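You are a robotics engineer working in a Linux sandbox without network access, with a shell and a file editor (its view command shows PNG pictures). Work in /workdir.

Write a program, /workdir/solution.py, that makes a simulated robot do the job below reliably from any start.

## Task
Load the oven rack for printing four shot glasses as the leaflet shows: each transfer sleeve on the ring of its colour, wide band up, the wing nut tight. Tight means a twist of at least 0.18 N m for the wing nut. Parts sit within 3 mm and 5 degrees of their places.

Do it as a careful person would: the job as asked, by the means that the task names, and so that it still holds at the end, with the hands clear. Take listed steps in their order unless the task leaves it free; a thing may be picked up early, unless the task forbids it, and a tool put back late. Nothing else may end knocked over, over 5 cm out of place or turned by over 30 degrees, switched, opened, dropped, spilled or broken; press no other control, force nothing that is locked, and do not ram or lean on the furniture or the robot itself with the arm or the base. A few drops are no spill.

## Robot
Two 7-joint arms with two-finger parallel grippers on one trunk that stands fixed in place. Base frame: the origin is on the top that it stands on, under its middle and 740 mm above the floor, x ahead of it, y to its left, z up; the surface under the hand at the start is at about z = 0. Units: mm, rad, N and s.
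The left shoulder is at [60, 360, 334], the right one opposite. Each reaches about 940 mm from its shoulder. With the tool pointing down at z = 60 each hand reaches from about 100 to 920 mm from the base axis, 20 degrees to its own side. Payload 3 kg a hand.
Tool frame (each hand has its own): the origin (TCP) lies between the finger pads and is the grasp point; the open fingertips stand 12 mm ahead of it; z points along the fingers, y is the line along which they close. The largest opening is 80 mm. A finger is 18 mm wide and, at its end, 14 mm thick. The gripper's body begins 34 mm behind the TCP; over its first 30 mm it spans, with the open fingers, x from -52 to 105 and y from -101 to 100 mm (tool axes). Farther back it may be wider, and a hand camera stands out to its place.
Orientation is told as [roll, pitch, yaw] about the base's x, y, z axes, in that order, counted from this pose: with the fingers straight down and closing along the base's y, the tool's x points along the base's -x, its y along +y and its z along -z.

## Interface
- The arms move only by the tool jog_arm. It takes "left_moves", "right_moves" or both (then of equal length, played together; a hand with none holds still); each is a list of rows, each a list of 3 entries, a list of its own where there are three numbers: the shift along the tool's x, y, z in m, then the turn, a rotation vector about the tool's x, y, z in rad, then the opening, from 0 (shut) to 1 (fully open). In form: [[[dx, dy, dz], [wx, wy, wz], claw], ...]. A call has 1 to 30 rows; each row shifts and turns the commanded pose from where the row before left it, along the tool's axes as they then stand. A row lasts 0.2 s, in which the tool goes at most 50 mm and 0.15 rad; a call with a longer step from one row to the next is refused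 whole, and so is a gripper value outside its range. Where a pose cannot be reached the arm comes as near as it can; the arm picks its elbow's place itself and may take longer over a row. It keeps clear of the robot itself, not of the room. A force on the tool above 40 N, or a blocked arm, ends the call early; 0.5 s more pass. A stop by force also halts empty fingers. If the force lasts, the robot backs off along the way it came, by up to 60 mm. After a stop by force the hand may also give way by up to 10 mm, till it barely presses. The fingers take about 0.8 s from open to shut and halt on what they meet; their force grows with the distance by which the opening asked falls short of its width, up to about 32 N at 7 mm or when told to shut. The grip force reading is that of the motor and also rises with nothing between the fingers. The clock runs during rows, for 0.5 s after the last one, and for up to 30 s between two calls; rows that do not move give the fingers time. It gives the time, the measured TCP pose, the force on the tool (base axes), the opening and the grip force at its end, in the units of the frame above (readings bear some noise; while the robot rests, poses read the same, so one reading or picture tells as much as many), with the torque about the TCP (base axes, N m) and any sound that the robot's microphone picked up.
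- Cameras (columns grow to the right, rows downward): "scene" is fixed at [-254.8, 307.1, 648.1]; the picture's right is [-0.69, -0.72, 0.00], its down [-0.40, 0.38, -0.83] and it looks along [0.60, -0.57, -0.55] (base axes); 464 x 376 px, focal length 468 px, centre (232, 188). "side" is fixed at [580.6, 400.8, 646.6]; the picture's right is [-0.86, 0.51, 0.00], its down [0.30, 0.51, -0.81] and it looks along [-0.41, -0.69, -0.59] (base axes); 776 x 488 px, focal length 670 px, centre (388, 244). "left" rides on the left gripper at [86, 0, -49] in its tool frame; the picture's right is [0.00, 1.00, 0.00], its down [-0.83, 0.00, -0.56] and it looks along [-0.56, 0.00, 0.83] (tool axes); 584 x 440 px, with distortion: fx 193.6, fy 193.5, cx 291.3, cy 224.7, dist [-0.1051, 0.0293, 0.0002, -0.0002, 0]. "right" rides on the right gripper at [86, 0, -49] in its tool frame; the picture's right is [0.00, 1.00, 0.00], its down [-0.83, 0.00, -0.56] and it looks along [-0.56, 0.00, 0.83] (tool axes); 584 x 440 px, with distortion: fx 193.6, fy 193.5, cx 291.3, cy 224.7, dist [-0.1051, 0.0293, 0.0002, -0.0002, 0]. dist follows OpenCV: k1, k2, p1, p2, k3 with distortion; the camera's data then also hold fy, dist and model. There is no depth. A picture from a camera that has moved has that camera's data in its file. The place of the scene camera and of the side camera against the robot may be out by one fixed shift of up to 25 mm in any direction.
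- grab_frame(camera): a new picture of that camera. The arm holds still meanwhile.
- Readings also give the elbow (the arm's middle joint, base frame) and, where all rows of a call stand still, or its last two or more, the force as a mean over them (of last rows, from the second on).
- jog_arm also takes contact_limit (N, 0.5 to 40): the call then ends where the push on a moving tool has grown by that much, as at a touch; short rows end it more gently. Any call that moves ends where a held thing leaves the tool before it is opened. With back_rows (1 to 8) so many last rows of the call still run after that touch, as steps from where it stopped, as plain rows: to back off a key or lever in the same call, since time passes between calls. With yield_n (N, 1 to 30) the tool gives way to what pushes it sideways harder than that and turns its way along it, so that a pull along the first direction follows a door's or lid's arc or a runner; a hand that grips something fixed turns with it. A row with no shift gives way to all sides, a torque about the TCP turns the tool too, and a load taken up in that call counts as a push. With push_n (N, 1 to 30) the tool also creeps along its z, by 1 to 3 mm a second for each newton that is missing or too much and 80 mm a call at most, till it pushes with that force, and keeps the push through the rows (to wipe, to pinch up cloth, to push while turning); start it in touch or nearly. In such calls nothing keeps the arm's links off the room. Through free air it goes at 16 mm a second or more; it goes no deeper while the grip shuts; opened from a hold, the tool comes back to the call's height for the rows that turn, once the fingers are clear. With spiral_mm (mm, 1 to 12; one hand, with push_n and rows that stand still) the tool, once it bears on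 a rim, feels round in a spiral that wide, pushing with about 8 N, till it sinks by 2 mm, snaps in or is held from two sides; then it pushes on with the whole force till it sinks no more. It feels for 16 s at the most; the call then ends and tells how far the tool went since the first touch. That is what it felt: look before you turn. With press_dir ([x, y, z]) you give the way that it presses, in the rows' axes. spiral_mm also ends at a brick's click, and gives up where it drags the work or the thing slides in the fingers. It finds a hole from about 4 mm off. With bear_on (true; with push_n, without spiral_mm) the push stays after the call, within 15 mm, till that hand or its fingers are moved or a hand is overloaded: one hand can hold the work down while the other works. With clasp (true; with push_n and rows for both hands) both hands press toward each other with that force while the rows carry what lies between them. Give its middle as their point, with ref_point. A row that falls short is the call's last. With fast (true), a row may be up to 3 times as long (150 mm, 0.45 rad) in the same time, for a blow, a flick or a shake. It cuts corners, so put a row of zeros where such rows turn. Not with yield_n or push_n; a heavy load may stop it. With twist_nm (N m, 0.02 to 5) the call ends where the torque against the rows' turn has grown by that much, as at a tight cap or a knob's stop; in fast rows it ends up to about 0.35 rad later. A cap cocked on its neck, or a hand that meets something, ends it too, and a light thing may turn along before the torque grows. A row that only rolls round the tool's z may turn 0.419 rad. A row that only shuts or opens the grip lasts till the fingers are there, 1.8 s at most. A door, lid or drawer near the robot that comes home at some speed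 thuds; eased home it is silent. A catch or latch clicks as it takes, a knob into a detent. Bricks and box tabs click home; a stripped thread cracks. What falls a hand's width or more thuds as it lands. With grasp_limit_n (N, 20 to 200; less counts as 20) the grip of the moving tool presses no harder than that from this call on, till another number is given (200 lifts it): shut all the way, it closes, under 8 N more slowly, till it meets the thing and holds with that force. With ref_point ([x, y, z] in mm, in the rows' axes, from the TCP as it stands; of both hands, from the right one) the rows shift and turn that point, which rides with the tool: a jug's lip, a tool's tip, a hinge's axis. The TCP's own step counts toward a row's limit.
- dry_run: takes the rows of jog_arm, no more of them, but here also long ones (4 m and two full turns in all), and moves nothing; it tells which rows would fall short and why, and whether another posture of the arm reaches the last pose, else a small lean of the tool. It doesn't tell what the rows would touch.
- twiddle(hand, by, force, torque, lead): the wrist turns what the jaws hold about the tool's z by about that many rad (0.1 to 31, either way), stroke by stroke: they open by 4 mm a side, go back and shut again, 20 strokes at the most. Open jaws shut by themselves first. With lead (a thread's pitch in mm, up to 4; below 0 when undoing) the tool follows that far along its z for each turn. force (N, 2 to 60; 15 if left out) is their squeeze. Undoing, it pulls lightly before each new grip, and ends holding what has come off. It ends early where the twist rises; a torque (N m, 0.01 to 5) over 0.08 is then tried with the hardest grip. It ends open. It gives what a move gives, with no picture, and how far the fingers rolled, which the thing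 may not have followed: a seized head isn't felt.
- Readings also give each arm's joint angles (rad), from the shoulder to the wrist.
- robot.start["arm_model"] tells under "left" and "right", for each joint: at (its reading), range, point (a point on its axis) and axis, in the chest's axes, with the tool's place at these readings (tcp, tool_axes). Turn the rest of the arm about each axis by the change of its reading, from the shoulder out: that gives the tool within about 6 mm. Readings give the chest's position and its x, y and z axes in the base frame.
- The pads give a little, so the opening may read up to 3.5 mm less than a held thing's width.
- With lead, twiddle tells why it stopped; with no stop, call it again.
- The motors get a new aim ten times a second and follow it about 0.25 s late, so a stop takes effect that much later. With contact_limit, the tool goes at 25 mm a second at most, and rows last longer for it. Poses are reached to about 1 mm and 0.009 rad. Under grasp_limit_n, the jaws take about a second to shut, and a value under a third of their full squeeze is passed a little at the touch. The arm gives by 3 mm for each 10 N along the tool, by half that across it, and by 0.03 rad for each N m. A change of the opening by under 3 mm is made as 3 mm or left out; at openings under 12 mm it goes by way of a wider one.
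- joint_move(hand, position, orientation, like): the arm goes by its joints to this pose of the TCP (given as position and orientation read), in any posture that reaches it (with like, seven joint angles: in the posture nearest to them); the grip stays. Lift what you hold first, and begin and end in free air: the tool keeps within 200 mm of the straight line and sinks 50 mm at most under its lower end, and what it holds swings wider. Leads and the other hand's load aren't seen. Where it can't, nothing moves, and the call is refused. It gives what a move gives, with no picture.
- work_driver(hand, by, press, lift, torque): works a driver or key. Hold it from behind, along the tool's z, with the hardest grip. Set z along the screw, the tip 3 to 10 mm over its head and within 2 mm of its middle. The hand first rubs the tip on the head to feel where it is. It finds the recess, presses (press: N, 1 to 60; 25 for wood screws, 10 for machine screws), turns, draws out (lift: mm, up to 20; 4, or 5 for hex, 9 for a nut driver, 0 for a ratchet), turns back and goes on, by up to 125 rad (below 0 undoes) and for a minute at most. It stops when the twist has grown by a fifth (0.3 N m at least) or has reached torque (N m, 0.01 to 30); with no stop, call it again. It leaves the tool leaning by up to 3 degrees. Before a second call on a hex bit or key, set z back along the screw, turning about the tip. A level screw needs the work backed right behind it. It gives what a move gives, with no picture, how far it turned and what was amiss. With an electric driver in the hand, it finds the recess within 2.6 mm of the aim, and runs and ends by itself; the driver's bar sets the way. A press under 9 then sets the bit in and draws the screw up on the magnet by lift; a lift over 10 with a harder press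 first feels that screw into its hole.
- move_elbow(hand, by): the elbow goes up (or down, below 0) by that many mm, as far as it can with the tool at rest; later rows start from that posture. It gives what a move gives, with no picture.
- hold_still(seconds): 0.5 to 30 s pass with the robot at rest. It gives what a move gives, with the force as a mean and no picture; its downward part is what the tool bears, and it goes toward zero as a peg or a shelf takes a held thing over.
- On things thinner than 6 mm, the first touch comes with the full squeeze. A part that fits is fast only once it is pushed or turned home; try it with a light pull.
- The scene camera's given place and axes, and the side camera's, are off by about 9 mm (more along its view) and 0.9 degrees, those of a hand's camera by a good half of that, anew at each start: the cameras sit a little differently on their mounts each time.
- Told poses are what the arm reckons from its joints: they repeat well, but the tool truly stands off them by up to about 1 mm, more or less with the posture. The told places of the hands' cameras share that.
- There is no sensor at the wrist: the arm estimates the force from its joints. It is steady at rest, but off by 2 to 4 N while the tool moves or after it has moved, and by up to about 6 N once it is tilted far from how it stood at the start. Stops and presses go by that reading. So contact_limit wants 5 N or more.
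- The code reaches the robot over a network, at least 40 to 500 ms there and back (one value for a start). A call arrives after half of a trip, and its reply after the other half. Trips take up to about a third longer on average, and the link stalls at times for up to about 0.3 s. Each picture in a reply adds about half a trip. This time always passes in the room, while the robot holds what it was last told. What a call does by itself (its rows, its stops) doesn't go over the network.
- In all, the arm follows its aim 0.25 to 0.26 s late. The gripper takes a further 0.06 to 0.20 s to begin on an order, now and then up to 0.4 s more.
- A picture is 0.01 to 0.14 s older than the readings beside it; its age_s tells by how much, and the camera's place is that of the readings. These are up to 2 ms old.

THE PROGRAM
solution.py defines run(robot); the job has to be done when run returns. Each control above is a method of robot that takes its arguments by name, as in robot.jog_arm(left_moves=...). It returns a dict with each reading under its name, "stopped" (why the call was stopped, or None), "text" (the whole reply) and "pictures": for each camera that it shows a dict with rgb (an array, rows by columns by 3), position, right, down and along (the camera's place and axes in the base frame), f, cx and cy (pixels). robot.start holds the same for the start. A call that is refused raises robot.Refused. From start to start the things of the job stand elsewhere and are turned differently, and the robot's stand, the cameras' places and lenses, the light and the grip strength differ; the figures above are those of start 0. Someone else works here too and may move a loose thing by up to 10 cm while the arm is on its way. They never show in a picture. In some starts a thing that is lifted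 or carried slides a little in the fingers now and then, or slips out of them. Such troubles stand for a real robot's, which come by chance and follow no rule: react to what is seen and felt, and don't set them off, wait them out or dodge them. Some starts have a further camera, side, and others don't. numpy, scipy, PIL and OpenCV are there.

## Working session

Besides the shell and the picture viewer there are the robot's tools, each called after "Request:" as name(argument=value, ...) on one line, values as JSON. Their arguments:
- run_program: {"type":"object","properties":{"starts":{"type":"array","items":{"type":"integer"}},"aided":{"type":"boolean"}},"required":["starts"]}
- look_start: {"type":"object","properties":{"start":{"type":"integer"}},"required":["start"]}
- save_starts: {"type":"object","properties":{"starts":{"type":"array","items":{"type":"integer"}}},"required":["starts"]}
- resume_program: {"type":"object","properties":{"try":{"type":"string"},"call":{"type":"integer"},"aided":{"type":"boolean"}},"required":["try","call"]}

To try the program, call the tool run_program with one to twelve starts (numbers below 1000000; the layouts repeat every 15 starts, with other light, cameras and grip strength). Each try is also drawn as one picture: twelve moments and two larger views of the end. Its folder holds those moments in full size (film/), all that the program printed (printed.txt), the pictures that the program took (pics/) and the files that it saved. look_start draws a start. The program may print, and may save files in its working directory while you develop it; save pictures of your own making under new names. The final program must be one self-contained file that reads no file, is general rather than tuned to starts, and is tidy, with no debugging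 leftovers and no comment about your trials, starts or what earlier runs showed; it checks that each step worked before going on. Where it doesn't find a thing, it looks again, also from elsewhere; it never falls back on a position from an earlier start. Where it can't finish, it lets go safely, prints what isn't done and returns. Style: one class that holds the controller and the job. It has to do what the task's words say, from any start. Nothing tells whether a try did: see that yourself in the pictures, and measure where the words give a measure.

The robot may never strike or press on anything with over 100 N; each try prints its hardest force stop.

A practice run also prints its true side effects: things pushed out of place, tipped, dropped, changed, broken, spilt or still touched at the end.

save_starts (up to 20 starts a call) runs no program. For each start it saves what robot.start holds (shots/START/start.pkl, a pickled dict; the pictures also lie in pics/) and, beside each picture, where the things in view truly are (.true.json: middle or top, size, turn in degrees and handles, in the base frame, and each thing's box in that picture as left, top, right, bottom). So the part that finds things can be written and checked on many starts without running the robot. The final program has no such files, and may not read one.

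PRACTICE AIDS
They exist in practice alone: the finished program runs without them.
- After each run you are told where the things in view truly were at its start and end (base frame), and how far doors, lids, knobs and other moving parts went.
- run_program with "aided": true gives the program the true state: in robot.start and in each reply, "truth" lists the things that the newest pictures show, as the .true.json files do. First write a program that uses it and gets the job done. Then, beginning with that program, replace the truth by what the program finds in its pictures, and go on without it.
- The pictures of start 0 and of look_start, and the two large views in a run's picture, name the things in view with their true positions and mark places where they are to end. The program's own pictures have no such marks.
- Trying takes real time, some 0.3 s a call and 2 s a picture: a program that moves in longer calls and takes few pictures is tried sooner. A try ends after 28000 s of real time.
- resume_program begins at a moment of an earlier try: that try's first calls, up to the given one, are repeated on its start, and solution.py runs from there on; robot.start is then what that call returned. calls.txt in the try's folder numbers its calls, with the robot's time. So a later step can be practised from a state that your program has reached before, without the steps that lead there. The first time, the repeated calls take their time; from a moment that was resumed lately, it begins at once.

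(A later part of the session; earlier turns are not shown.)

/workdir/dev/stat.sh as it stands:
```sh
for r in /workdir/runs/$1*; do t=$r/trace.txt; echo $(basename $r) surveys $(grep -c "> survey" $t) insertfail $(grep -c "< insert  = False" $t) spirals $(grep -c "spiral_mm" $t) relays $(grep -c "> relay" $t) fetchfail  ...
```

Request:
run_program(starts=[136,137,138,139,140,141,142,143,144,145,146,147])

```text
start 136: the program ran to its end; ended at 772 s after 560 calls; force stops 0; side effects: none; picture: runs/045_start136/film.png
truly, at the start (base frame, mm): oven rack middle [291.0, -398.0, 59.0], turned -94.0 degrees; white shot glass middle [159.0, -516.0, 40.0], turned -101.0 degrees; sunrise transfer sleeve middle [362.0, -618.0, 37.0], turned -89.0 degrees; silicone wrap middle [179.0, -243.0, 32.0], turned -71.0 degrees; white shot glass middle [236.0, -532.0, 40.0], turned -91.0 degrees; flower transfer sleeve middle [109.0, -588.0, 37.0], turned -101.0 degrees; silicone wrap middle [209.0, -144.0, 32.0], turned -96.0 degrees; white shot glass middle [436.0, -427.0, 40.0], turned -63.0 degrees; mountain transfer sleeve middle [437.0, -595.0, 37.0], turned -39.0 degrees; silicone wrap middle [299.0, -257.0, 32.0], turned -101.0 degrees; white shot glass middle [454.0, -502.0, 40.0], turned -60.0 degrees; wave transfer sleeve middle [303.0, -536.0, 37.0], turned -28.0 degrees; silicone wrap middle [289.0, -176.0, 32.0], turned -61.0 degrees; hold-down cross middle [426.0, -220.0, 8.0], turned -96.0 degrees; wing nut middle [439.0, -345.0, 11.0], turned 4.0 degrees; shipping label middle [412.0, -65.0, 75.0], turned -90.0 degrees
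truly, at the end (base frame, mm): oven rack middle [278.0, -377.0, 59.0], turned -95.0 degrees; white shot glass middle [317.0, -424.0, 48.0], turned -99.0 degrees; sunrise transfer sleeve middle [238.0, -331.0, 45.0], turned -107.0 degrees; silicone wrap middle [324.0, -337.0, 40.0], turned -75.0 degrees; white shot glass middle [324.0, -338.0, 48.0], turned -88.0 degrees; flower transfer sleeve middle [231.0, -417.0, 45.0], turned -158.0 degrees; silicone wrap middle [238.0, -330.0, 40.0], turned -152.0 degrees; white shot glass middle [232.0, -416.0, 48.0], turned 150.0 degrees; mountain transfer sleeve middle [316.0, -423.0, 45.0], turned -163.0 degrees; silicone wrap middle [316.0, -422.0, 40.0], turned -119.0 degrees; white shot glass middle [238.0, -332.0, 48.0], turned 138.0 degrees; wave transfer sleeve middle [324.0, -338.0, 45.0], turned -18.0 degrees; silicone wrap middle [231.0, -417.0, 40.0], turned -106.0 degrees; hold-down cross middle [277.0, -377.0, 96.0], turned -5.0 degrees; wing nut middle [278.0, -377.0, 115.0], turned 112.0 degrees
The rack is loaded and the wing nut is tight.

start 137: the program ran to its end; ended at 509 s after 225 calls; force stops 0; side effects: none; picture: runs/045_start137/film.png
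truly, at the start (base frame, mm): oven rack middle [239.0, -287.0, 59.0], turned -90.0 degrees; white shot glass middle [177.0, -419.0, 40.0], turned -105.0 degrees; sunrise transfer sleeve middle [303.0, -422.0, 37.0], turned -103.0 degrees; silicone wrap middle [237.0, -137.0, 32.0], turned -86.0 degrees; white shot glass middle [381.0, -329.0, 40.0], turned -99.0 degrees; flower transfer sleeve middle [218.0, -494.0, 37.0], turned -66.0 degrees; silicone wrap middle [101.0, -93.0, 32.0], turned -77.0 degrees; white shot glass middle [460.0, -367.0, 40.0], turned -110.0 degrees; mountain transfer sleeve middle [429.0, -486.0, 37.0], turned -58.0 degrees; silicone wrap middle [314.0, -138.0, 32.0], turned -77.0 degrees; white shot glass middle [371.0, -405.0, 40.0], turned -124.0 degrees; wave transfer sleeve middle [315.0, -494.0, 37.0], turned -20.0 degrees; silicone wrap middle [235.0, -46.0, 32.0], turned -90.0 degrees; hold-down cross middle [431.0, -116.0, 8.0], turned -93.0 degrees; wing nut middle [445.0, -304.0, 11.0], turned -2.0 degrees; shipping label middle [412.0, 35.0, 75.0], turned -90.0 degrees
truly, at the end (base frame, mm): oven rack middle [233.0, -258.0, 59.0], turned -90.0 degrees; white shot glass middle [177.0, -419.0, 40.0], turned -105.0 degrees; sunrise transfer sleeve middle [303.0, -422.0, 37.0], turned -103.0 degrees; silicone wrap middle [237.0, -137.0, 32.0], turned -86.0 degrees; white shot glass middle [460.0, -204.0, 40.0], turned -47.0 degrees; flower transfer sleeve middle [218.0, -494.0, 37.0], turned -66.0 degrees; silicone wrap middle [101.0, -93.0, 32.0], turned -77.0 degrees; white shot glass middle [460.0, -367.0, 40.0], turned -110.0 degrees; mountain transfer sleeve middle [429.0, -486.0, 37.0], turned -58.0 degrees;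 silicone wrap middle [314.0, -138.0, 32.0], turned -77.0 degrees; white shot glass middle [371.0, -405.0, 40.0], turned -124.0 degrees; wave transfer sleeve middle [315.0, -494.0, 37.0], turned -20.0 degrees; silicone wrap middle [235.0, -46.0, 32.0], turned -90.0 degrees; hold-down cross middle [431.0, -116.0, 8.0], turned -93.0 degrees; wing nut middle [445.0, -304.0, 11.0], turned -2.0 degrees
Stopped: a glass would not go on the rack. Not done: the glasses, the sleeves, the wraps, the cross, the wing nut, tightening it.

start 138: the program ran to its end; ended at 1387 s after 742 calls; force stops 43, the hardest at 54 N; side effects: none; picture: runs/045_start138/film.png
truly, at the start (base frame, mm): oven rack middle [261.0, -397.0, 59.0], turned -90.0 degrees; white shot glass middle [131.0, -512.0, 40.0], turned -127.0 degrees; sunrise transfer sleeve middle [359.0, -591.0, 37.0], turned -79.0 degrees; silicone wrap middle [229.0, -237.0, 32.0], turned -90.0 degrees; white shot glass middle [383.0, -430.0, 40.0], turned -91.0 degrees; flower transfer sleeve middle [209.0, -601.0, 37.0], turned -93.0 degrees; silicone wrap middle [117.0, -171.0, 32.0], turned -60.0 degrees; white shot glass middle [466.0, -409.0, 40.0], turned -71.0 degrees; mountain transfer sleeve middle [452.0, -551.0, 37.0], turned -60.0 degrees; silicone wrap middle [317.0, -263.0, 32.0], turned -82.0 degrees; white shot glass middle [450.0, -477.0, 40.0], turned -73.0 degrees; wave transfer sleeve middle [277.0, -615.0, 37.0], turned -49.0 degrees; silicone wrap middle [287.0, -151.0, 32.0], turned -73.0 degrees; hold-down cross middle [435.0, -229.0, 8.0], turned -83.0 degrees; wing nut middle [451.0, -331.0, 11.0], turned -10.0 degrees; shipping label middle [412.0, -65.0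, 75.0], turned -90.0 degrees
truly, at the end (base frame, mm): oven rack middle [236.0, -487.0, 59.0], turned -91.0 degrees; white shot glass middle [131.0, -512.0, 40.0], turned -127.0 degrees; sunrise transfer sleeve middle [359.0, -591.0, 37.0], turned -79.0 degrees; silicone wrap middle [229.0, -237.0, 32.0], turned -90.0 degrees; white shot glass middle [371.0, -458.0, 19.0], turned -23.0 degrees; flower transfer sleeve middle [209.0, -601.0, 37.0], turned -93.0 degrees; silicone wrap middle [117.0, -171.0, 32.0], turned -60.0 degrees; white shot glass middle [224.0, -346.0, 40.0], turned -178.0 degrees; mountain transfer sleeve middle [453.0, -557.0, 37.0], turned -69.0 degrees; silicone wrap middle [317.0, -263.0, 32.0], turned -82.0 degrees; white shot glass middle [453.0, -483.0, 19.0], turned -143.0 degrees; wave transfer sleeve middle [277.0, -615.0, 37.0], turned -49.0 degrees; silicone wrap middle [287.0, -151.0, 32.0], turned -73.0 degrees; hold-down cross middle [435.0, -229.0, 8.0], turned -83.0 degrees; wing nut middle [451.0, -331.0, 11.0], turned -10.0 degrees
Stopped: a glass is not to be seen. Not done: the glasses, the sleeves, the wraps, the cross, the wing nut, tightening it.

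start 139: the program ran to its end; ended at 768 s after 553 calls; force stops 0; side effects: none; picture: runs/045_start139/film.png
truly, at the start (base frame, mm): oven rack middle [269.0, -400.0, 59.0], turned -92.0 degrees; white shot glass middle [128.0, -497.0, 40.0], turned -79.0 degrees; sunrise transfer sleeve middle [359.0, -607.0, 37.0], turned -94.0 degrees; silicone wrap middle [179.0, -263.0, 32.0], turned -100.0 degrees; white shot glass middle [286.0, -529.0, 40.0], turned -88.0 degrees; flower transfer sleeve middle [182.0, -627.0, 37.0], turned -102.0 degrees; silicone wrap middle [157.0, -143.0, 32.0], turned -91.0 degrees; white shot glass middle [407.0, -419.0, 40.0], turned -115.0 degrees; mountain transfer sleeve middle [449.0, -632.0, 37.0], turned -52.0 degrees; silicone wrap middle [277.0, -240.0, 32.0], turned -84.0 degrees; white shot glass middle [423.0, -515.0, 40.0], turned -64.0 degrees; wave transfer sleeve middle [347.0, -530.0, 37.0], turned -15.0 degrees; silicone wrap middle [268.0, -149.0, 32.0], turned -83.0 degrees; hold-down cross middle [422.0, -206.0, 8.0], turned -87.0 degrees; wing nut middle [446.0, -321.0, 11.0], turned -28.0 degrees; shipping label middle [412.0, -65.0, 75.0], turned -90.0 degrees
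truly, at the end (base frame, mm): oven rack middle [286.0, -394.0, 59.0], turned -93.0 degrees; white shot glass middle [327.0, -440.0, 48.0], turned -91.0 degrees; sunrise transfer sleeve middle [245.0, -349.0, 45.0], turned -112.0 degrees; silicone wrap middle [328.0, -439.0, 40.0], turned -127.0 degrees; white shot glass middle [331.0, -352.0, 48.0], turned -151.0 degrees; flower transfer sleeve middle [240.0, -435.0, 45.0], turned 143.0 degrees; silicone wrap middle [331.0, -351.0, 40.0], turned -143.0 degrees; white shot glass middle [241.0, -435.0, 48.0], turned 122.0 degrees; mountain transfer sleeve middle [328.0, -439.0, 45.0], turned 154.0 degrees; silicone wrap middle [240.0, -436.0, 40.0], turned -158.0 degrees; white shot glass middle [244.0, -350.0, 48.0], turned -150.0 degrees; wave transfer sleeve middle [331.0, -351.0, 45.0], turned -18.0 degrees; silicone wrap middle [244.0, -349.0, 40.0], turned 164.0 degrees; hold-down cross middle [286.0, -394.0, 96.0], turned -3.0 degrees; wing nut middle [286.0, -394.0, 115.0], turned 109.0 degrees
The rack is loaded and the wing nut is tight.

start 140: the program ran to its end; ended at 788 s after 577 calls; force stops 0; side effects: none; picture: runs/045_start140/film.png
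truly, at the start (base frame, mm): oven rack middle [245.0, -390.0, 59.0], turned -93.0 degrees; white shot glass middle [208.0, -525.0, 40.0], turned -97.0 degrees; sunrise transfer sleeve middle [363.0, -638.0, 37.0], turned -83.0 degrees; silicone wrap middle [220.0, -243.0, 32.0], turned -114.0 degrees; white shot glass middle [290.0, -532.0, 40.0], turned -94.0 degrees; flower transfer sleeve middle [171.0, -632.0, 37.0], turned -51.0 degrees; silicone wrap middle [169.0, -147.0, 32.0], turned -106.0 degrees; white shot glass middle [403.0, -463.0, 40.0], turned -78.0 degrees; mountain transfer sleeve middle [448.0, -568.0, 37.0], turned -65.0 degrees; silicone wrap middle [313.0, -253.0, 32.0], turned -97.0 degrees; white shot glass middle [377.0, -529.0, 40.0], turned -105.0 degrees; wave transfer sleeve middle [279.0, -599.0, 37.0], turned -47.0 degrees; silicone wrap middle [298.0, -154.0, 32.0], turned -82.0 degrees; hold-down cross middle [425.0, -210.0, 8.0], turned -84.0 degrees; wing nut middle [459.0, -346.0, 11.0], turned -53.0 degrees; leaflet middle [608.0, -396.0, 139.0], turned -93.0 degrees
truly, at the end (base frame, mm): oven rack middle [282.0, -388.0, 59.0], turned -92.0 degrees; white shot glass middle [323.0, -432.0, 48.0], turned -124.0 degrees; sunrise transfer sleeve middle [242.0, -342.0, 45.0], turned -103.0 degrees; silicone wrap middle [323.0, -432.0, 40.0], turned -140.0 degrees; white shot glass middle [327.0, -345.0, 48.0], turned -147.0 degrees; flower transfer sleeve middle [237.0, -429.0, 45.0], turned 152.0 degrees; silicone wrap middle [329.0, -346.0, 40.0], turned -130.0 degrees; white shot glass middle [238.0, -430.0, 48.0], turned -170.0 degrees; mountain transfer sleeve middle [323.0, -432.0, 45.0], turned -178.0 degrees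; silicone wrap middle [237.0, -429.0, 40.0], turned -138.0 degrees; white shot glass middle [241.0, -342.0, 48.0], turned -84.0 degrees; wave transfer sleeve middle [328.0, -346.0, 45.0], turned -96.0 degrees; silicone wrap middle [242.0, -342.0, 40.0], turned 175.0 degrees; hold-down cross middle [283.0, -387.0, 96.0], turned -2.0 degrees; wing nut middle [282.0, -388.0, 115.0], turned 112.0 degrees
The rack is loaded and the wing nut is tight.

start 141: the program ran to its end; ended at 771 s after 545 calls; force stops 0; side effects: none; picture: runs/045_start141/film.png
truly, at the start (base frame, mm): oven rack middle [237.0, -397.0, 59.0], turned -85.0 degrees; white shot glass middle [224.0, -534.0, 40.0], turned -97.0 degrees; sunrise transfer sleeve middle [365.0, -624.0, 37.0], turned -108.0 degrees; silicone wrap middle [176.0, -252.0, 32.0], turned -97.0 degrees; white shot glass middle [294.0, -531.0, 40.0], turned -83.0 degrees; flower transfer sleeve middle [156.0, -561.0, 37.0], turned -49.0 degrees; silicone wrap middle [234.0, -159.0, 32.0], turned -95.0 degrees; white shot glass middle [403.0, -406.0, 40.0], turned -85.0 degrees; mountain transfer sleeve middle [450.0, -617.0, 37.0], turned -38.0 degrees; silicone wrap middle [266.0, -240.0, 32.0], turned -107.0 degrees; white shot glass middle [394.0, -498.0, 40.0], turned -88.0 degrees; wave transfer sleeve middle [260.0, -609.0, 37.0], turned -50.0 degrees; silicone wrap middle [305.0, -165.0, 32.0], turned -90.0 degrees; hold-down cross middle [414.0, -226.0, 8.0], turned -96.0 degrees; wing nut middle [445.0, -345.0, 11.0], turned -17.0 degrees; leaflet middle [658.0, 175.0, 139.0], turned -90.0 degrees
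truly, at the end (base frame, mm): oven rack middle [278.0, -396.0, 59.0], turned -86.0 degrees; white shot glass middle [324.0, -435.0, 48.0], turned -115.0 degrees; sunrise transfer sleeve middle [232.0, -356.0, 45.0], turned -120.0 degrees; silicone wrap middle [325.0, -435.0, 40.0], turned 173.0 degrees; white shot glass middle [318.0, -350.0, 48.0], turned -94.0 degrees; flower transfer sleeve middle [239.0, -441.0, 45.0], turned -89.0 degrees; silicone wrap middle [239.0, -441.0, 40.0], turned -156.0 degrees; white shot glass middle [239.0, -442.0, 48.0], turned 174.0 degrees; mountain transfer sleeve middle [325.0, -435.0, 45.0], turned -104.0 degrees; silicone wrap middle [317.0, -349.0, 40.0], turned -132.0 degrees; white shot glass middle [232.0, -356.0, 48.0], turned -91.0 degrees; wave transfer sleeve middle [318.0, -349.0, 45.0], turned -91.0 degrees; silicone wrap middle [232.0, -356.0, 40.0], turned -59.0 degrees; hold-down cross middle [278.0, -395.0, 96.0], turned 4.0 degrees; wing nut middle [278.0, -396.0, 115.0], turned 140.0 degrees
The rack is loaded and the wing nut is tight.

start 142: the program ran to its end; ended at 944 s after 683 calls; force stops 0; side effects: none; picture: runs/045_start142/film.png
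truly, at the start (base frame, mm): oven rack middle [255.0, -291.0, 59.0], turned -81.0 degrees; white shot glass middle [211.0, -423.0, 40.0], turned -88.0 degrees; sunrise transfer sleeve middle [434.0, -406.0, 37.0], turned -114.0 degrees; silicone wrap middle [104.0, -204.0, 32.0], turned -76.0 degrees; white shot glass middle [290.0, -426.0, 40.0], turned -90.0 degrees; flower transfer sleeve middle [181.0, -501.0, 37.0], turned -49.0 degrees; silicone wrap middle [118.0, -63.0, 32.0], turned -85.0 degrees; white shot glass middle [441.0, -341.0, 40.0], turned -79.0 degrees; mountain transfer sleeve middle [371.0, -494.0, 37.0], turned -80.0 degrees; silicone wrap middle [346.0, -138.0, 32.0], turned -78.0 degrees; white shot glass middle [509.0, -333.0, 40.0], turned -90.0 degrees; wave transfer sleeve middle [265.0, -536.0, 37.0], turned -31.0 degrees; silicone wrap middle [250.0, -89.0, 32.0], turned -108.0 degrees; hold-down cross middle [461.0, -130.0, 8.0], turned -85.0 degrees; wing nut middle [424.0, -261.0, 11.0], turned -49.0 degrees; leaflet middle [628.0, -232.0, 139.0], turned -90.0 degrees
truly, at the end (base frame, mm): oven rack middle [270.0, -288.0, 59.0], turned -82.0 degrees; white shot glass middle [307.0, -240.0, 48.0], turned 165.0 degrees; sunrise transfer sleeve middle [222.0, -250.0, 45.0], turned -156.0 degrees; silicone wrap middle [307.0, -240.0, 40.0], turned -116.0 degrees; white shot glass middle [318.0, -326.0, 48.0], turned -59.0 degrees; flower transfer sleeve middle [234.0, -336.0, 45.0], turned -113.0 degrees; silicone wrap middle [317.0, -325.0, 40.0], turned -49.0 degrees; white shot glass middle [222.0, -251.0, 48.0], turned -65.0 degrees; mountain transfer sleeve middle [317.0, -325.0, 45.0], turned -123.0 degrees; silicone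 wrap middle [234.0, -336.0, 40.0], turned 153.0 degrees; white shot glass middle [234.0, -337.0, 48.0], turned 83.0 degrees; wave transfer sleeve middle [307.0, -240.0, 45.0], turned -14.0 degrees; silicone wrap middle [222.0, -249.0, 40.0], turned -90.0 degrees; hold-down cross middle [270.0, -288.0, 96.0], turned 99.0 degrees; wing nut middle [270.0, -288.0, 115.0], turned -34.0 degrees
The rack is loaded and the wing nut is tight.

start 143: the program ran to its end; ended at 892 s after 561 calls; force stops 0; side effects: none; picture: runs/045_start143/film.png
truly, at the start (base frame, mm): oven rack middle [238.0, -386.0, 59.0], turned -93.0 degrees; white shot glass middle [198.0, -528.0, 40.0], turned -104.0 degrees; sunrise transfer sleeve middle [295.0, -527.0, 37.0], turned -104.0 degrees; silicone wrap middle [226.0, -246.0, 32.0], turned -90.0 degrees; white shot glass middle [395.0, -438.0, 40.0], turned -116.0 degrees; flower transfer sleeve middle [134.0, -516.0, 37.0], turned -87.0 degrees; silicone wrap middle [157.0, -185.0, 32.0], turned -89.0 degrees; white shot glass middle [475.0, -437.0, 40.0], turned -97.0 degrees; mountain transfer sleeve middle [501.0, -580.0, 37.0], turned -60.0 degrees; silicone wrap middle [306.0, -248.0, 32.0], turned -88.0 degrees; white shot glass middle [421.0, -504.0, 40.0], turned -109.0 degrees; wave transfer sleeve middle [330.0, -629.0, 37.0], turned -44.0 degrees; silicone wrap middle [259.0, -149.0, 32.0], turned -111.0 degrees; hold-down cross middle [437.0, -218.0, 8.0], turned -89.0 degrees; wing nut middle [412.0, -336.0, 11.0], turned -12.0 degrees; leaflet middle [624.0, -266.0, 139.0], turned -94.0 degrees
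truly, at the end (base frame, mm): oven rack middle [275.0, -370.0, 59.0], turned -93.0 degrees; white shot glass middle [316.0, -415.0, 48.0], turned -129.0 degrees; sunrise transfer sleeve middle [235.0, -325.0, 45.0], turned -55.0 degrees; silicone wrap middle [320.0, -328.0, 40.0], turned -114.0 degrees; white shot glass middle [320.0, -330.0, 48.0], turned -104.0 degrees; flower transfer sleeve middle [230.0, -411.0, 45.0], turned -112.0 degrees; silicone wrap middle [316.0, -415.0, 40.0], turned -127.0 degrees; white shot glass middle [235.0, -326.0, 48.0], turned 163.0 degrees; mountain transfer sleeve middle [316.0, -416.0, 45.0], turned 124.0 degrees; silicone wrap middle [230.0, -413.0, 40.0], turned -113.0 degrees; white shot glass middle [230.0, -411.0, 48.0], turned -141.0 degrees; wave transfer sleeve middle [321.0, -329.0, 45.0], turned -107.0 degrees; silicone wrap middle [235.0, -324.0, 40.0], turned -180.0 degrees; hold-down cross middle [275.0, -370.0, 96.0], turned -3.0 degrees; wing nut middle [275.0, -370.0, 115.0], turned -29.0 degrees
The rack is loaded and the wing nut is tight.

start 144: the program ran to its end; ended at 895 s after 545 calls; force stops 0; side effects: none; picture: runs/045_start144/film.png
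truly, at the start (base frame, mm): oven rack middle [247.0, -384.0, 59.0], turned -92.0 degrees; white shot glass middle [227.0, -507.0, 40.0], turned -86.0 degrees; sunrise transfer sleeve middle [362.0, -554.0, 37.0], turned -94.0 degrees; silicone wrap middle [226.0, -247.0, 32.0], turned -96.0 degrees; white shot glass middle [299.0, -519.0, 40.0], turned -87.0 degrees; flower transfer sleeve middle [182.0, -594.0, 37.0], turned -54.0 degrees; silicone wrap middle [222.0, -173.0, 32.0], turned -90.0 degrees; white shot glass middle [404.0, -435.0, 40.0], turned -102.0 degrees; mountain transfer sleeve middle [407.0, -626.0, 37.0], turned -72.0 degrees; silicone wrap middle [302.0, -238.0, 32.0], turned -92.0 degrees; white shot glass middle [429.0, -518.0, 40.0], turned -113.0 degrees; wave transfer sleeve middle [265.0, -606.0, 37.0], turned -48.0 degrees; silicone wrap middle [311.0, -141.0, 32.0], turned -87.0 degrees; hold-down cross middle [413.0, -201.0, 8.0], turned -87.0 degrees; wing nut middle [377.0, -328.0, 11.0], turned -32.0 degrees; leaflet middle [604.0, -386.0, 139.0], turned -86.0 degrees
truly, at the end (base frame, mm): oven rack middle [265.0, -368.0, 59.0], turned -90.0 degrees; white shot glass middle [308.0, -410.0, 48.0], turned -116.0 degrees; sunrise transfer sleeve middle [221.0, -325.0, 45.0], turned -73.0 degrees; silicone wrap middle [308.0, -410.0, 40.0], turned -113.0 degrees; white shot glass middle [308.0, -324.0, 48.0], turned -131.0 degrees; flower transfer sleeve middle [222.0, -410.0, 45.0], turned -121.0 degrees; silicone wrap middle [308.0, -324.0, 40.0], turned -150.0 degrees; white shot glass middle [221.0, -411.0, 48.0], turned 144.0 degrees; mountain transfer sleeve middle [308.0, -411.0, 45.0], turned -131.0 degrees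; silicone wrap middle [223.0, -410.0, 40.0], turned -116.0 degrees; white shot glass middle [221.0, -324.0, 48.0], turned -132.0 degrees; wave transfer sleeve middle [308.0, -325.0, 45.0], turned -109.0 degrees; silicone wrap middle [222.0, -325.0, 40.0], turned -24.0 degrees; hold-down cross middle [264.0, -367.0, 96.0], turned -1.0 degrees; wing nut middle [265.0, -368.0, 115.0], turned -81.0 degrees
The rack is loaded and the wing nut is tight.

start 145: the program ran to its end; ended at 709 s after 540 calls; force stops 0; side effects: none; picture: runs/045_start145/film.png
truly, at the start (base frame, mm): oven rack middle [257.0, -394.0, 59.0], turned -92.0 degrees; white shot glass middle [206.0, -523.0, 40.0], turned -79.0 degrees; sunrise transfer sleeve middle [365.0, -625.0, 37.0], turned -85.0 degrees; silicone wrap middle [221.0, -237.0, 32.0], turned -89.0 degrees; white shot glass middle [291.0, -518.0, 40.0], turned -91.0 degrees; flower transfer sleeve middle [149.0, -621.0, 37.0], turned -77.0 degrees; silicone wrap middle [134.0, -159.0, 32.0], turned -119.0 degrees; white shot glass middle [419.0, -455.0, 40.0], turned -86.0 degrees; mountain transfer sleeve middle [454.0, -584.0, 37.0], turned -35.0 degrees; silicone wrap middle [291.0, -247.0, 32.0], turned -89.0 degrees; white shot glass middle [431.0, -514.0, 40.0], turned -92.0 degrees; wave transfer sleeve middle [278.0, -574.0, 37.0], turned -2.0 degrees; silicone wrap middle [306.0, -158.0, 32.0], turned -79.0 degrees; hold-down cross middle [429.0, -227.0, 8.0], turned -93.0 degrees; wing nut middle [468.0, -380.0, 11.0], turned -31.0 degrees; shipping label middle [412.0, -65.0, 75.0], turned -90.0 degrees
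truly, at the end (base frame, mm): oven rack middle [282.0, -387.0, 59.0], turned -92.0 degrees; white shot glass middle [324.0, -432.0, 48.0], turned -111.0 degrees; sunrise transfer sleeve middle [241.0, -342.0, 45.0], turned -103.0 degrees; silicone wrap middle [325.0, -431.0, 40.0], turned -91.0 degrees; white shot glass middle [327.0, -346.0, 48.0], turned -154.0 degrees; flower transfer sleeve middle [238.0, -428.0, 45.0], turned 139.0 degrees; silicone wrap middle [327.0, -348.0, 40.0], turned 158.0 degrees; white shot glass middle [238.0, -429.0, 48.0], turned 167.0 degrees; mountain transfer sleeve middle [324.0, -431.0, 45.0], turned -97.0 degrees; silicone wrap middle [238.0, -429.0, 40.0], turned -141.0 degrees; white shot glass middle [241.0, -343.0, 48.0], turned -20.0 degrees; wave transfer sleeve middle [327.0, -347.0, 45.0], turned -12.0 degrees; silicone wrap middle [242.0, -342.0, 40.0], turned 167.0 degrees; hold-down cross middle [283.0, -387.0, 96.0], turned -2.0 degrees; wing nut middle [282.0, -387.0, 115.0], turned 147.0 degrees
truly, parts that move: brown carton back top flap turns from 90 (shut) to 0 (open) degrees: 0 at the start, 0 to 0 on the way, 0 at the end
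The rack is loaded and the wing nut is tight.

start 146: the program ran to its end; ended at 1037 s after 626 calls; force stops 0; side effects: none; picture: runs/045_start146/film.png
truly, at the start (base frame, mm): oven rack middle [293.0, -384.0, 59.0], turned -89.0 degrees; white shot glass middle [130.0, -490.0, 40.0], turned -101.0 degrees; sunrise transfer sleeve middle [366.0, -599.0, 37.0], turned -89.0 degrees; silicone wrap middle [150.0, -267.0, 32.0], turned -106.0 degrees; white shot glass middle [248.0, -513.0, 40.0], turned -80.0 degrees; flower transfer sleeve middle [100.0, -583.0, 37.0], turned -84.0 degrees; silicone wrap middle [234.0, -191.0, 32.0], turned -78.0 degrees; white shot glass middle [341.0, -525.0, 40.0], turned -89.0 degrees; mountain transfer sleeve middle [443.0, -622.0, 37.0], turned -67.0 degrees; silicone wrap middle [305.0, -248.0, 32.0], turned -90.0 degrees; white shot glass middle [430.0, -510.0, 40.0], turned -112.0 degrees; wave transfer sleeve middle [291.0, -603.0, 37.0], turned -37.0 degrees; silicone wrap middle [322.0, -174.0, 32.0], turned -85.0 degrees; hold-down cross middle [424.0, -225.0, 8.0], turned -87.0 degrees; wing nut middle [443.0, -449.0, 11.0], turned -36.0 degrees; leaflet middle [585.0, -441.0, 139.0], turned -90.0 degrees
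truly, at the end (base frame, mm): oven rack middle [293.0, -383.0, 59.0], turned -89.0 degrees; white shot glass middle [336.0, -426.0, 48.0], turned -93.0 degrees; sunrise transfer sleeve middle [249.0, -340.0, 45.0], turned -118.0 degrees; silicone wrap middle [336.0, -424.0, 40.0], turned -126.0 degrees; white shot glass middle [336.0, -339.0, 48.0], turned -79.0 degrees; flower transfer sleeve middle [249.0, -427.0, 45.0], turned -116.0 degrees; silicone wrap middle [334.0, -341.0, 40.0], turned -104.0 degrees; white shot glass middle [250.0, -426.0, 48.0], turned -163.0 degrees; mountain transfer sleeve middle [336.0, -425.0, 45.0], turned 159.0 degrees; silicone wrap middle [249.0, -427.0, 40.0], turned -163.0 degrees; white shot glass middle [249.0, -340.0, 48.0], turned -172.0 degrees; wave transfer sleeve middle [335.0, -340.0, 45.0], turned -29.0 degrees; silicone wrap middle [250.0, -339.0, 40.0], turned -33.0 degrees; hold-down cross middle [293.0, -382.0, 96.0], turned 90.0 degrees; wing nut middle [293.0, -383.0, 115.0], turned 120.0 degrees
The rack is loaded and the wing nut is tight.

start 147: the program ran to its end; ended at 750 s after 550 calls; force stops 0; side effects: none; picture: runs/045_start147/film.png
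truly, at the start (base frame, mm): oven rack middle [259.0, -403.0, 59.0], turned -93.0 degrees; white shot glass middle [229.0, -533.0, 40.0], turned -92.0 degrees; sunrise transfer sleeve middle [364.0, -609.0, 37.0], turned -84.0 degrees; silicone wrap middle [218.0, -250.0, 32.0], turned -88.0 degrees; white shot glass middle [292.0, -534.0, 40.0], turned -89.0 degrees; flower transfer sleeve middle [120.0, -576.0, 37.0], turned -43.0 degrees; silicone wrap middle [134.0, -160.0, 32.0], turned -78.0 degrees; white shot glass middle [443.0, -446.0, 40.0], turned -108.0 degrees; mountain transfer sleeve middle [457.0, -539.0, 37.0], turned -23.0 degrees; silicone wrap middle [321.0, -257.0, 32.0], turned -96.0 degrees; white shot glass middle [367.0, -528.0, 40.0], turned -90.0 degrees; wave transfer sleeve middle [288.0, -595.0, 37.0], turned 6.0 degrees; silicone wrap middle [280.0, -151.0, 32.0], turned -72.0 degrees; hold-down cross middle [429.0, -213.0, 8.0], turned -80.0 degrees; wing nut middle [429.0, -312.0, 11.0], turned -17.0 degrees; shipping label middle [412.0, -65.0, 75.0], turned -90.0 degrees
truly, at the end (base frame, mm): oven rack middle [284.0, -390.0, 59.0], turned -93.0 degrees; white shot glass middle [324.0, -435.0, 48.0], turned -118.0 degrees; sunrise transfer sleeve middle [244.0, -344.0, 45.0], turned -103.0 degrees; silicone wrap middle [324.0, -434.0, 40.0], turned -98.0 degrees; white shot glass middle [329.0, -349.0, 48.0], turned -159.0 degrees; flower transfer sleeve middle [238.0, -431.0, 45.0], turned -137.0 degrees; silicone wrap middle [328.0, -350.0, 40.0], turned -149.0 degrees; white shot glass middle [243.0, -344.0, 48.0], turned -118.0 degrees; mountain transfer sleeve middle [324.0, -435.0, 45.0], turned -100.0 degrees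; silicone wrap middle [238.0, -432.0, 40.0], turned -129.0 degrees; white shot glass middle [238.0, -431.0, 48.0], turned -168.0 degrees; wave transfer sleeve middle [329.0, -349.0, 45.0], turned 10.0 degrees; silicone wrap middle [243.0, -344.0, 40.0], turned 172.0 degrees; hold-down cross middle [284.0, -390.0, 96.0], turned -3.0 degrees; wing nut middle [284.0, -390.0, 115.0], turned -22.0 degrees
The rack is loaded and the wing nut is tight.
```

```bash
cd /workdir && sh dev/stat.sh 045; grep -v "JM extra\|< refit\|joint r\|#[0-9]* pic" runs/045_start137/trace.txt | cut -c1-230 | head -90
```

```text
045_start136 surveys 2 insertfail 0 spirals 0 relays 0 fetchfail 0 delivfail 0 stands 0 left 0 leant 0 blocked 0 fallen 0 tracebacks 0
045_start137 surveys 9 insertfail 0 spirals 0 relays 25 fetchfail 0 delivfail 0 stands 1 left 0 leant 0 blocked 0 fallen 0 tracebacks 0
045_start138 surveys 9 insertfail 5 spirals 12 relays 7 fetchfail 3 delivfail 7 stands 5 left 0 leant 0 blocked 0 fallen 7 tracebacks 0
045_start139 surveys 1 insertfail 0 spirals 0 relays 0 fetchfail 0 delivfail 0 stands 0 left 0 leant 0 blocked 0 fallen 0 tracebacks 0
045_start140 surveys 1 insertfail 0 spirals 0 relays 1 fetchfail 0 delivfail 0 stands 1 left 0 leant 0 blocked 0 fallen 0 tracebacks 0
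045_start141 surveys 1 insertfail 0 spirals 0 relays 0 fetchfail 0 delivfail 0 stands 0 left 0 leant 0 blocked 0 fallen 0 tracebacks 0
045_start142 surveys 2 insertfail 0 spirals 0 relays 2 fetchfail 1 delivfail 0 stands 2 left 1 leant 0 blocked 0 fallen 1 tracebacks 0
045_start143 surveys 1 insertfail 0 spirals 0 relays 0 fetchfail 0 delivfail 0 stands 0 left 0 leant 0 blocked 0 fallen 0 tracebacks 0
045_start144 surveys 1 insertfail 0 spirals 0 relays 0 fetchfail 0 delivfail 0 stands 0 left 0 leant 0 blocked 0 fallen 0 tracebacks 0
045_start145 surveys 1 insertfail 0 spirals 0 relays 0 fetchfail 0 delivfail 0 stands 0 left 0 leant 0 blocked 0 fallen 0 tracebacks 0
045_start146 surveys 3 insertfail 0 spirals 0 relays 1 fetchfail 2 delivfail 0 stands 0 left 0 leant 0 blocked 0 fallen 0 tracebacks 0
045_start147 surveys 1 insertfail 0 spirals 0 relays 0 fetchfail 0 delivfail 0 stands 0 left 0 leant 0 blocked 0 fallen 0 tracebacks 0
      #1 jog_a r t1 [324.7, -456.2, 380.8] [0, 0, 0] F [-1.0, -1.3, 0.3] Tz 0.0 w 80.1 0.1   
      #2 jog_a l t3 [484.6, -13.1, 379.6] [0, 0, 0] F [0.0, 0.5, 0.4] Tz -0.11 w 80.1 0.1   
      #3 joint l t4 [451.0, 211.9, 483.0] [5, 12, 1] F [-0.5, 3.3, -0.5] Tz 0.12 w 80.1 0.0 q [0.3, -0.3, 0.1, 2.0, 0.0, 1.7, 0.4]   
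      #4 joint l t6 [300.8, 360.1, 563.3] [0, 26, 0] F [0.0, 2.4, -0.8] Tz 0.12 w 80.1 0.1 q [0.0, -0.6, -0.0, 2.0, 0.0, 2.2, 0.0]   
> survey 
 < views_from [8] [ 0. -0. -0.] = [7] (12s)
  < spot_rack [7] = <rack [ 238.  -290.5    0. ] y0>
  < calibrate <rack [ 238.  -290.5    0. ] y0> [7] = True
 < find_rack [7] = True
 < views_from [[30 -40 260 -45 40] [90 0 250 0 52] [10 0 230 0 30] [30 50 260 55 40]] [ 239.42 -287.25    0.  ] = [view view view] (5s)
 < calibrate <rack [ 239.42 -287.25    0.  ] y-0> [10] = True
 < spot_parts [10] sleeve 4 = [<sleeve:orange [ 304.07 -423.5    -0.  ] y-0 q0.92> <sleeve:blue [ 315.38 -495.66    0.  ] y0 q0.88> <sleeve:green [ 429.89 -487.56    0.  ] y-0 q0.86> <sleeve:pink [ 217.96 -496.18    0.  ] y-0 q0.8
 < spot_parts [10] wrap 4 = [<wrap [101.36 -92.48  -0.  ] y-0 q1.01> <wrap [ 313.88 -137.31    0.  ] y0 q0.92> <wrap [ 236.78 -136.56    0.  ] y0 q0.90> <wrap [235.22 -45.67  -0.  ] y0 q0.89>] (6s)
 < spot_parts [10] cross 1 = [<cross [ 431.47 -115.93   -0.  ] y42 q1.06>] (5s)
 < spot_parts [10] nut 1 = [<nut [ 445.22 -304.24    0.  ] y179 q0.78>] (11s)
 < spot_parts [10] glass 4 = [<glass [ 371.13 -405.82    0.  ] y0 q0.99> <glass [ 176.33 -420.32   -0.  ] y0 q0.96> <glass [ 460.39 -366.99    0.  ] y0 q0.95> <glass [ 381.56 -328.9     0.  ] y-0 q0.94>] (7s)
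 < find_wall [10] = -592.00 (3s)
 < map_clutter [7] = arr(332, 4) (112s)
< survey  = None (176s)
 < plan_rack_shift  = [ 271.19 -267.37]
 > shift_rack [ 271.19 -267.37]
      #26 jog_a r t57 [242.0, -284.8, 153.0] [0, 50, 37] F [-2.8, -2.5, -0.6] Tz -0.23 w 29.8 0.0   
  < sight_rack  = False
 < shift_rack  = False (10s)
 > survey 
  < views_from [8] [-19.34  12.53  16.51] = [8] (10s)
   < calibrate <rack [ 239.19 -287.37    0.  ] y-0> [8] = False (8s)
   < spot_rack [8] = <rack [ 233.5 -259.     0. ] y0>
   < calibrate <rack [ 233.5 -259.     0. ] y0> [8] = True
  < find_rack [8] = True (11s)
  < views_from [[30 -40 260 -45 40] [90 0 250 0 52] [10 0 230 0 30] [30 50 260 55 40]] [ 233.08 -258.33    0.  ] = [view view view] (4s)
  < calibrate <rack [ 233.08 -258.33    0.  ] y0> [11] = True
  < spot_parts [11] sleeve 4 = [<sleeve:orange [ 303.17 -423.22   -0.  ] y-0 q0.91> <sleeve:blue [ 314.4  -494.89    0.  ] y0 q0.88> <sleeve:pink [ 217.67 -495.53    0.  ] y-0 q0.87> <sleeve:green [ 429.07 -486.95    0.  ] y-0 q0.
  < spot_parts [11] wrap 4 = [<wrap [100.81 -92.76   0.  ] y-0 q0.99> <wrap [ 313.29 -137.91   -0.  ] y-0 q0.93> <wrap [234.53 -46.08  -0.  ] y-0 q0.90> <wrap [ 236.17 -137.07    0.  ] y0 q0.90>] (5s)
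  < spot_parts [11] cross 1 = [<cross [ 430.46 -116.23   -0.  ] y42 q1.05>] (4s)
  < spot_parts [11] nut 1 = [<nut [ 443.98 -304.71   -0.  ] y179 q0.76>] (8s)
  < spot_parts [11] glass 4 = [<glass [ 380.54 -329.22    0.  ] y0 q1.01> <glass [ 370.32 -405.71   -0.  ] y0 q1.00> <glass [ 459.39 -366.95    0.  ] y0 q0.99> <glass [ 176.31 -419.92    0.  ] y0 q0.98>] (3s)
  < find_wall [11] = -590.50
  < map_clutter [8] = arr(352, 4) (40s)
 < survey  = None (99s)
  > plan_next glass
   < plan_transfer <glass [ 459.44 -366.97    0.  ] y0 q0.99> <glass [ 189.42 -301.3     8.  ] y0 @pink> = None (5s)
   < plan_transfer <glass [ 380.55 -329.22    0.  ] y0 q1.01> <glass [ 189.42 -301.3     8.  ] y0 @pink> = None (4s)
   < plan_transfer <glass [ 370.33 -405.72   -0.  ] y0 q1.00> <glass [ 189.42 -301.3     8.  ] y0 @pink> = None (5s)
   < plan_transfer <glass [ 176.32 -419.92    0.  ] y0 q0.98> <glass [ 189.42 -301.3     8.  ] y0 @pink> = None
   > relay <glass [ 459.44 -366.97    0.  ] y0 q0.99> <glass [ 189.42 -301.3     8.  ] y0 @pink> 0
    < free_spots <glass [ 459.44 -366.97    0.  ] y0 q0.99> = [12]
    < access <glass [ 459.44 -366.97    0.  ] y0 q0.99> [12] arr(449, 4) = 4.00 (6s)
    < plan_transfer <glass [ 459.44 -366.97    0.  ] y0 q0.99> <glass [ 445. -415.    0.] y-8> = {sort={height=80.00 radius=19.00 hold=70.00 opening=54.00 width=37.30 entry=38.00 seat=8.00 aside=0.00 squeeze=0.00 release=8.00 fold
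    < plan_transfer <glass [ 445. -415.    0.] y-8> <glass [ 189.42 -301.3     8.  ] y0 @pink> <glass [ 459.44 -366.97    0.  ] y0 q0.99> = None (14s)
    < plan_transfer <glass [ 459.44 -366.97    0.  ] y0 q0.99> <glass [ 445. -370.    0.] y-1> = {sort={height=80.00 radius=19.00 hold=70.00 opening=54.00 width=37.30 entry=38.00 seat=8.00 aside=0.00 squeeze=0.00 release=8.00 fold
    < plan_transfer <glass [ 445. -370.    0.] y-1> <glass [ 189.42 -301.3     8.  ] y0 @pink> <glass [ 459.44 -366.97    0.  ] y0 q0.99> = None (12s)
    < plan_transfer <glass [ 459.44 -366.97    0.  ] y0 q0.99> <glass [ 445. -250.    0.] y16> = {sort={height=80.00 radius=19.00 hold=70.00 opening=54.00 width=37.30 entry=38.00 seat=8.00 aside=0.00 squeeze=0.00 release=8.00 fold
    < plan_transfer <glass [ 445. -250.    0.] y16> <glass [ 189.42 -301.3     8.  ] y0 @pink> <glass [ 459.44 -366.97    0.  ] y0 q0.99> = None (5s)
    < plan_transfer <glass [ 459.44 -366.97    0.  ] y0 q0.99> <glass [ 415. -220.    0.] y22> = {sort={height=80.00 radius=19.00 hold=70.00 opening=54.00 width=37.30 entry=38.00 seat=8.00 aside=0.00 squeeze=0.00 release=8.00 fold
    < plan_transfer <glass [ 415. -220.    0.] y22> <glass [ 189.42 -301.3     8.  ] y0 @pink> <glass [ 459.44 -366.97    0.  ] y0 q0.99> = None (4s)
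    < plan_transfer <glass [ 459.44 -366.97    0.  ] y0 q0.99> <glass [ 370. -205.    0.] y27> = {sort={height=80.00 radius=19.00 hold=70.00 opening=54.00 width=37.30 entry=38.00 seat=8.00 aside=0.00 squeeze=0.00 release=8.00 fold
    < plan_transfer <glass [ 370. -205.    0.] y27> <glass [ 189.42 -301.3     8.  ] y0 @pink> <glass [ 459.44 -366.97    0.  ] y0 q0.99> = None (8s)
    < plan_transfer <glass [ 459.44 -366.97    0.  ] y0 q0.99> <glass [ 385. -250.    0.] y19> = {sort={height=80.00 radius=19.00 hold=70.00 opening=54.00 width=37.30 entry=38.00 seat=8.00 aside=0.00 squeeze=0.00 release=8.00 fold
    < plan_transfer <glass [ 385. -250.    0.] y19> <glass [ 189.42 -301.3     8.  ] y0 @pink> <glass [ 459.44 -366.97    0.  ] y0 q0.99> = None (7s)
    < plan_transfer <glass [ 459.44 -366.97    0.  ] y0 q0.99> <glass [ 460. -205.    0.] y21> = {sort={height=80.00 radius=19.00 hold=70.00 opening=54.00 width=37.30 entry=38.00 seat=8.00 aside=0.00 squeeze=0.00 release=8.00 fold
    < plan_transfer <glass [ 460. -205.    0.] y21> <glass [ 189.42 -301.3     8.  ] y0 @pink> <glass [ 459.44 -366.97    0.  ] y0 q0.99> = None (13s)
    < plan_transfer <glass [ 459.44 -366.97    0.  ] y0 q0.99> <glass [325. -55.   0.] y49> = {sort={height=80.00 radius=19.00 hold=70.00 opening=54.00 width=37.30 entry=38.00 seat=8.00 aside=0.00 squeeze=0.00 release=8.00 fold=48
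    < plan_transfer <glass [325. -55.   0.] y49> <glass [ 189.42 -301.3     8.  ] y0 @pink> <glass [ 459.44 -366.97    0.  ] y0 q0.99> = None (7s)
    < plan_transfer <glass [ 459.44 -366.97    0.  ] y0 q0.99> <glass [ 430. -175.    0.] y27> = {sort={height=80.00 radius=19.00 hold=70.00 opening=54.00 width=37.30 entry=38.00 seat=8.00 aside=0.00 squeeze=0.00 release=8.00 fold
    < plan_transfer <glass [ 430. -175.    0.] y27> <glass [ 189.42 -301.3     8.  ] y0 @pink> <glass [ 459.44 -366.97    0.  ] y0 q0.99> = None (8s)
    < plan_transfer <glass [ 459.44 -366.97    0.  ] y0 q0.99> <glass [ 175. -100.    0.] y66> = {sort={height=80.00 radius=19.00 hold=70.00 opening=54.00 width=37.30 entry=38.00 seat=8.00 aside=0.00 squeeze=0.00 release=8.00 fold
    < plan_transfer <glass [ 175. -100.    0.] y66> <glass [ 189.42 -301.3     8.  ] y0 @pink> <glass [ 459.44 -366.97    0.  ] y0 q0.99> = None (10s)
    < plan_transfer <glass [ 459.44 -366.97    0.  ] y0 q0.99> <glass [160. -55.   0.] y72> = {sort={height=80.00 radius=19.00 hold=70.00 opening=54.00 width=37.30 entry=38.00 seat=8.00 aside=0.00 squeeze=0.00 release=8.00 fold=48
    < plan_transfer <glass [160. -55.   0.] y72> <glass [ 189.42 -301.3     8.  ] y0 @pink> <glass [ 459.44 -366.97    0.  ] y0 q0.99> = None (10s)
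    < plan_transfer <glass [ 459.44 -366.97    0.  ] y0 q0.99> <glass [ 370. -100.    0.] y40> = {sort={height=80.00 radius=19.00 hold=70.00 opening=54.00 width=37.30 entry=38.00 seat=8.00 aside=0.00 squeeze=0.00 release=8.00 fold
    < plan_transfer <glass [ 370. -100.    0.] y40> <glass [ 189.42 -301.3     8.  ] y0 @pink> <glass [ 459.44 -366.97    0.  ] y0 q0.99> = None (15s)
   < relay  = None (141s)
   > plan_clearing <glass [ 459.44 -366.97    0.  ] y0 q0.99>
    < access <glass [ 459.44 -366.97    0.  ] y0 q0.99> [12] arr(449, 4) = 4.00 (7s)
    < access <glass [ 459.44 -366.97    0.  ] y0 q0.99> [12] arr(446, 4) = 4.00 (8s)
    < access <glass [ 459.44 -366.97    0.  ] y0 q0.99> [12] arr(442, 4) = 5.50 (7s)
    < access <glass [ 459.44 -366.97    0.  ] y0 q0.99> [12] arr(438, 4) = 5.50 (5s)
    < access <glass [ 459.44 -366.97    0.  ] y0 q0.99> [12] arr(434, 4) = 5.50 (9s)
    < free_spots <glass [ 380.55 -329.22    0.  ] y0 q1.01> = [12]
    < plan_transfer <glass [ 380.55 -329.22    0.  ] y0 q1.01> <glass [ 460. -205.    0.] y0> = {sort={height=80.00 radius=19.00 hold=70.00 opening=54.00 width=37.30 entry=38.00 seat=8.00 aside=0.00 squeeze=0.00 release=8.00 fold=
   < plan_clearing  = [<glass [ 380.55 -329.22    0.  ] y0 q1.01> <glass [ 460. -205.    0.] y0> {sort={height=80.00 radius=19.00 hold=70.00 opening=54.00 width=37.30 entry=38.00 seat=8.00 aside=0.00 squeeze=0.00 release=8.00 fold
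  < plan_next  = [<glass [ 380.55 -329.22    0.  ] y0 q1.01> <glass [ 460. -205.    0.] y0> {sort={height=80.00 radius=19.00 hold=70.00 opening=54.00 width=37.30 entry=38.00 seat=8.00 aside=0.00 squeeze=0.00 release=8.00 fold=48 s
  > transfer <glass [ 380.55 -329.22    0.  ] y0 q1.01> <glass [ 460. -205.    0.] y0> {sort={height=80.00 radius=19.00 hold=70.00 opening=54.00 width=37.30 entry=38.00 seat=8.00 aside=0.00 squeeze=0.00 release=8.00 fold=48 soft=F
   > fetch <glass [ 380.55 -329.22    0.  ] y0 q1.01> {sort={height=80.00 radius=19.00 hold=70.00 opening=54.00 width=37.30 entry=38.00 seat=8.00 aside=0.00 squeeze=0.00 release=8.00 fold=48 soft=False} pitch=0.59 side=0 rank=0 pi
      #52 jog_a r t111 [401.6, -292.4, 179.1] [0, 34, 60] F [-3.2, -1.6, 0.5] Tz -0.03 w 53.7 0.0   
    < sight <glass [ 380.67 -329.04    0.  ] y0 q1.01> = True
      #54 jog_a r t112 [382.1, -326.4, 99.4] [0, 34, 60] F [-2.6, -2.7, -0.7] Tz -0.05 w 53.7 0.1   
    < sight <glass [ 380.63 -328.69    0.  ] y-0 q1.01> = True
      #56 jog_a r t113 [382.3, -326.7, 95.9] [0, 34, 60] F [-2.8, -2.2, -1.1] Tz -0.08 w 53.7 0.1   
```

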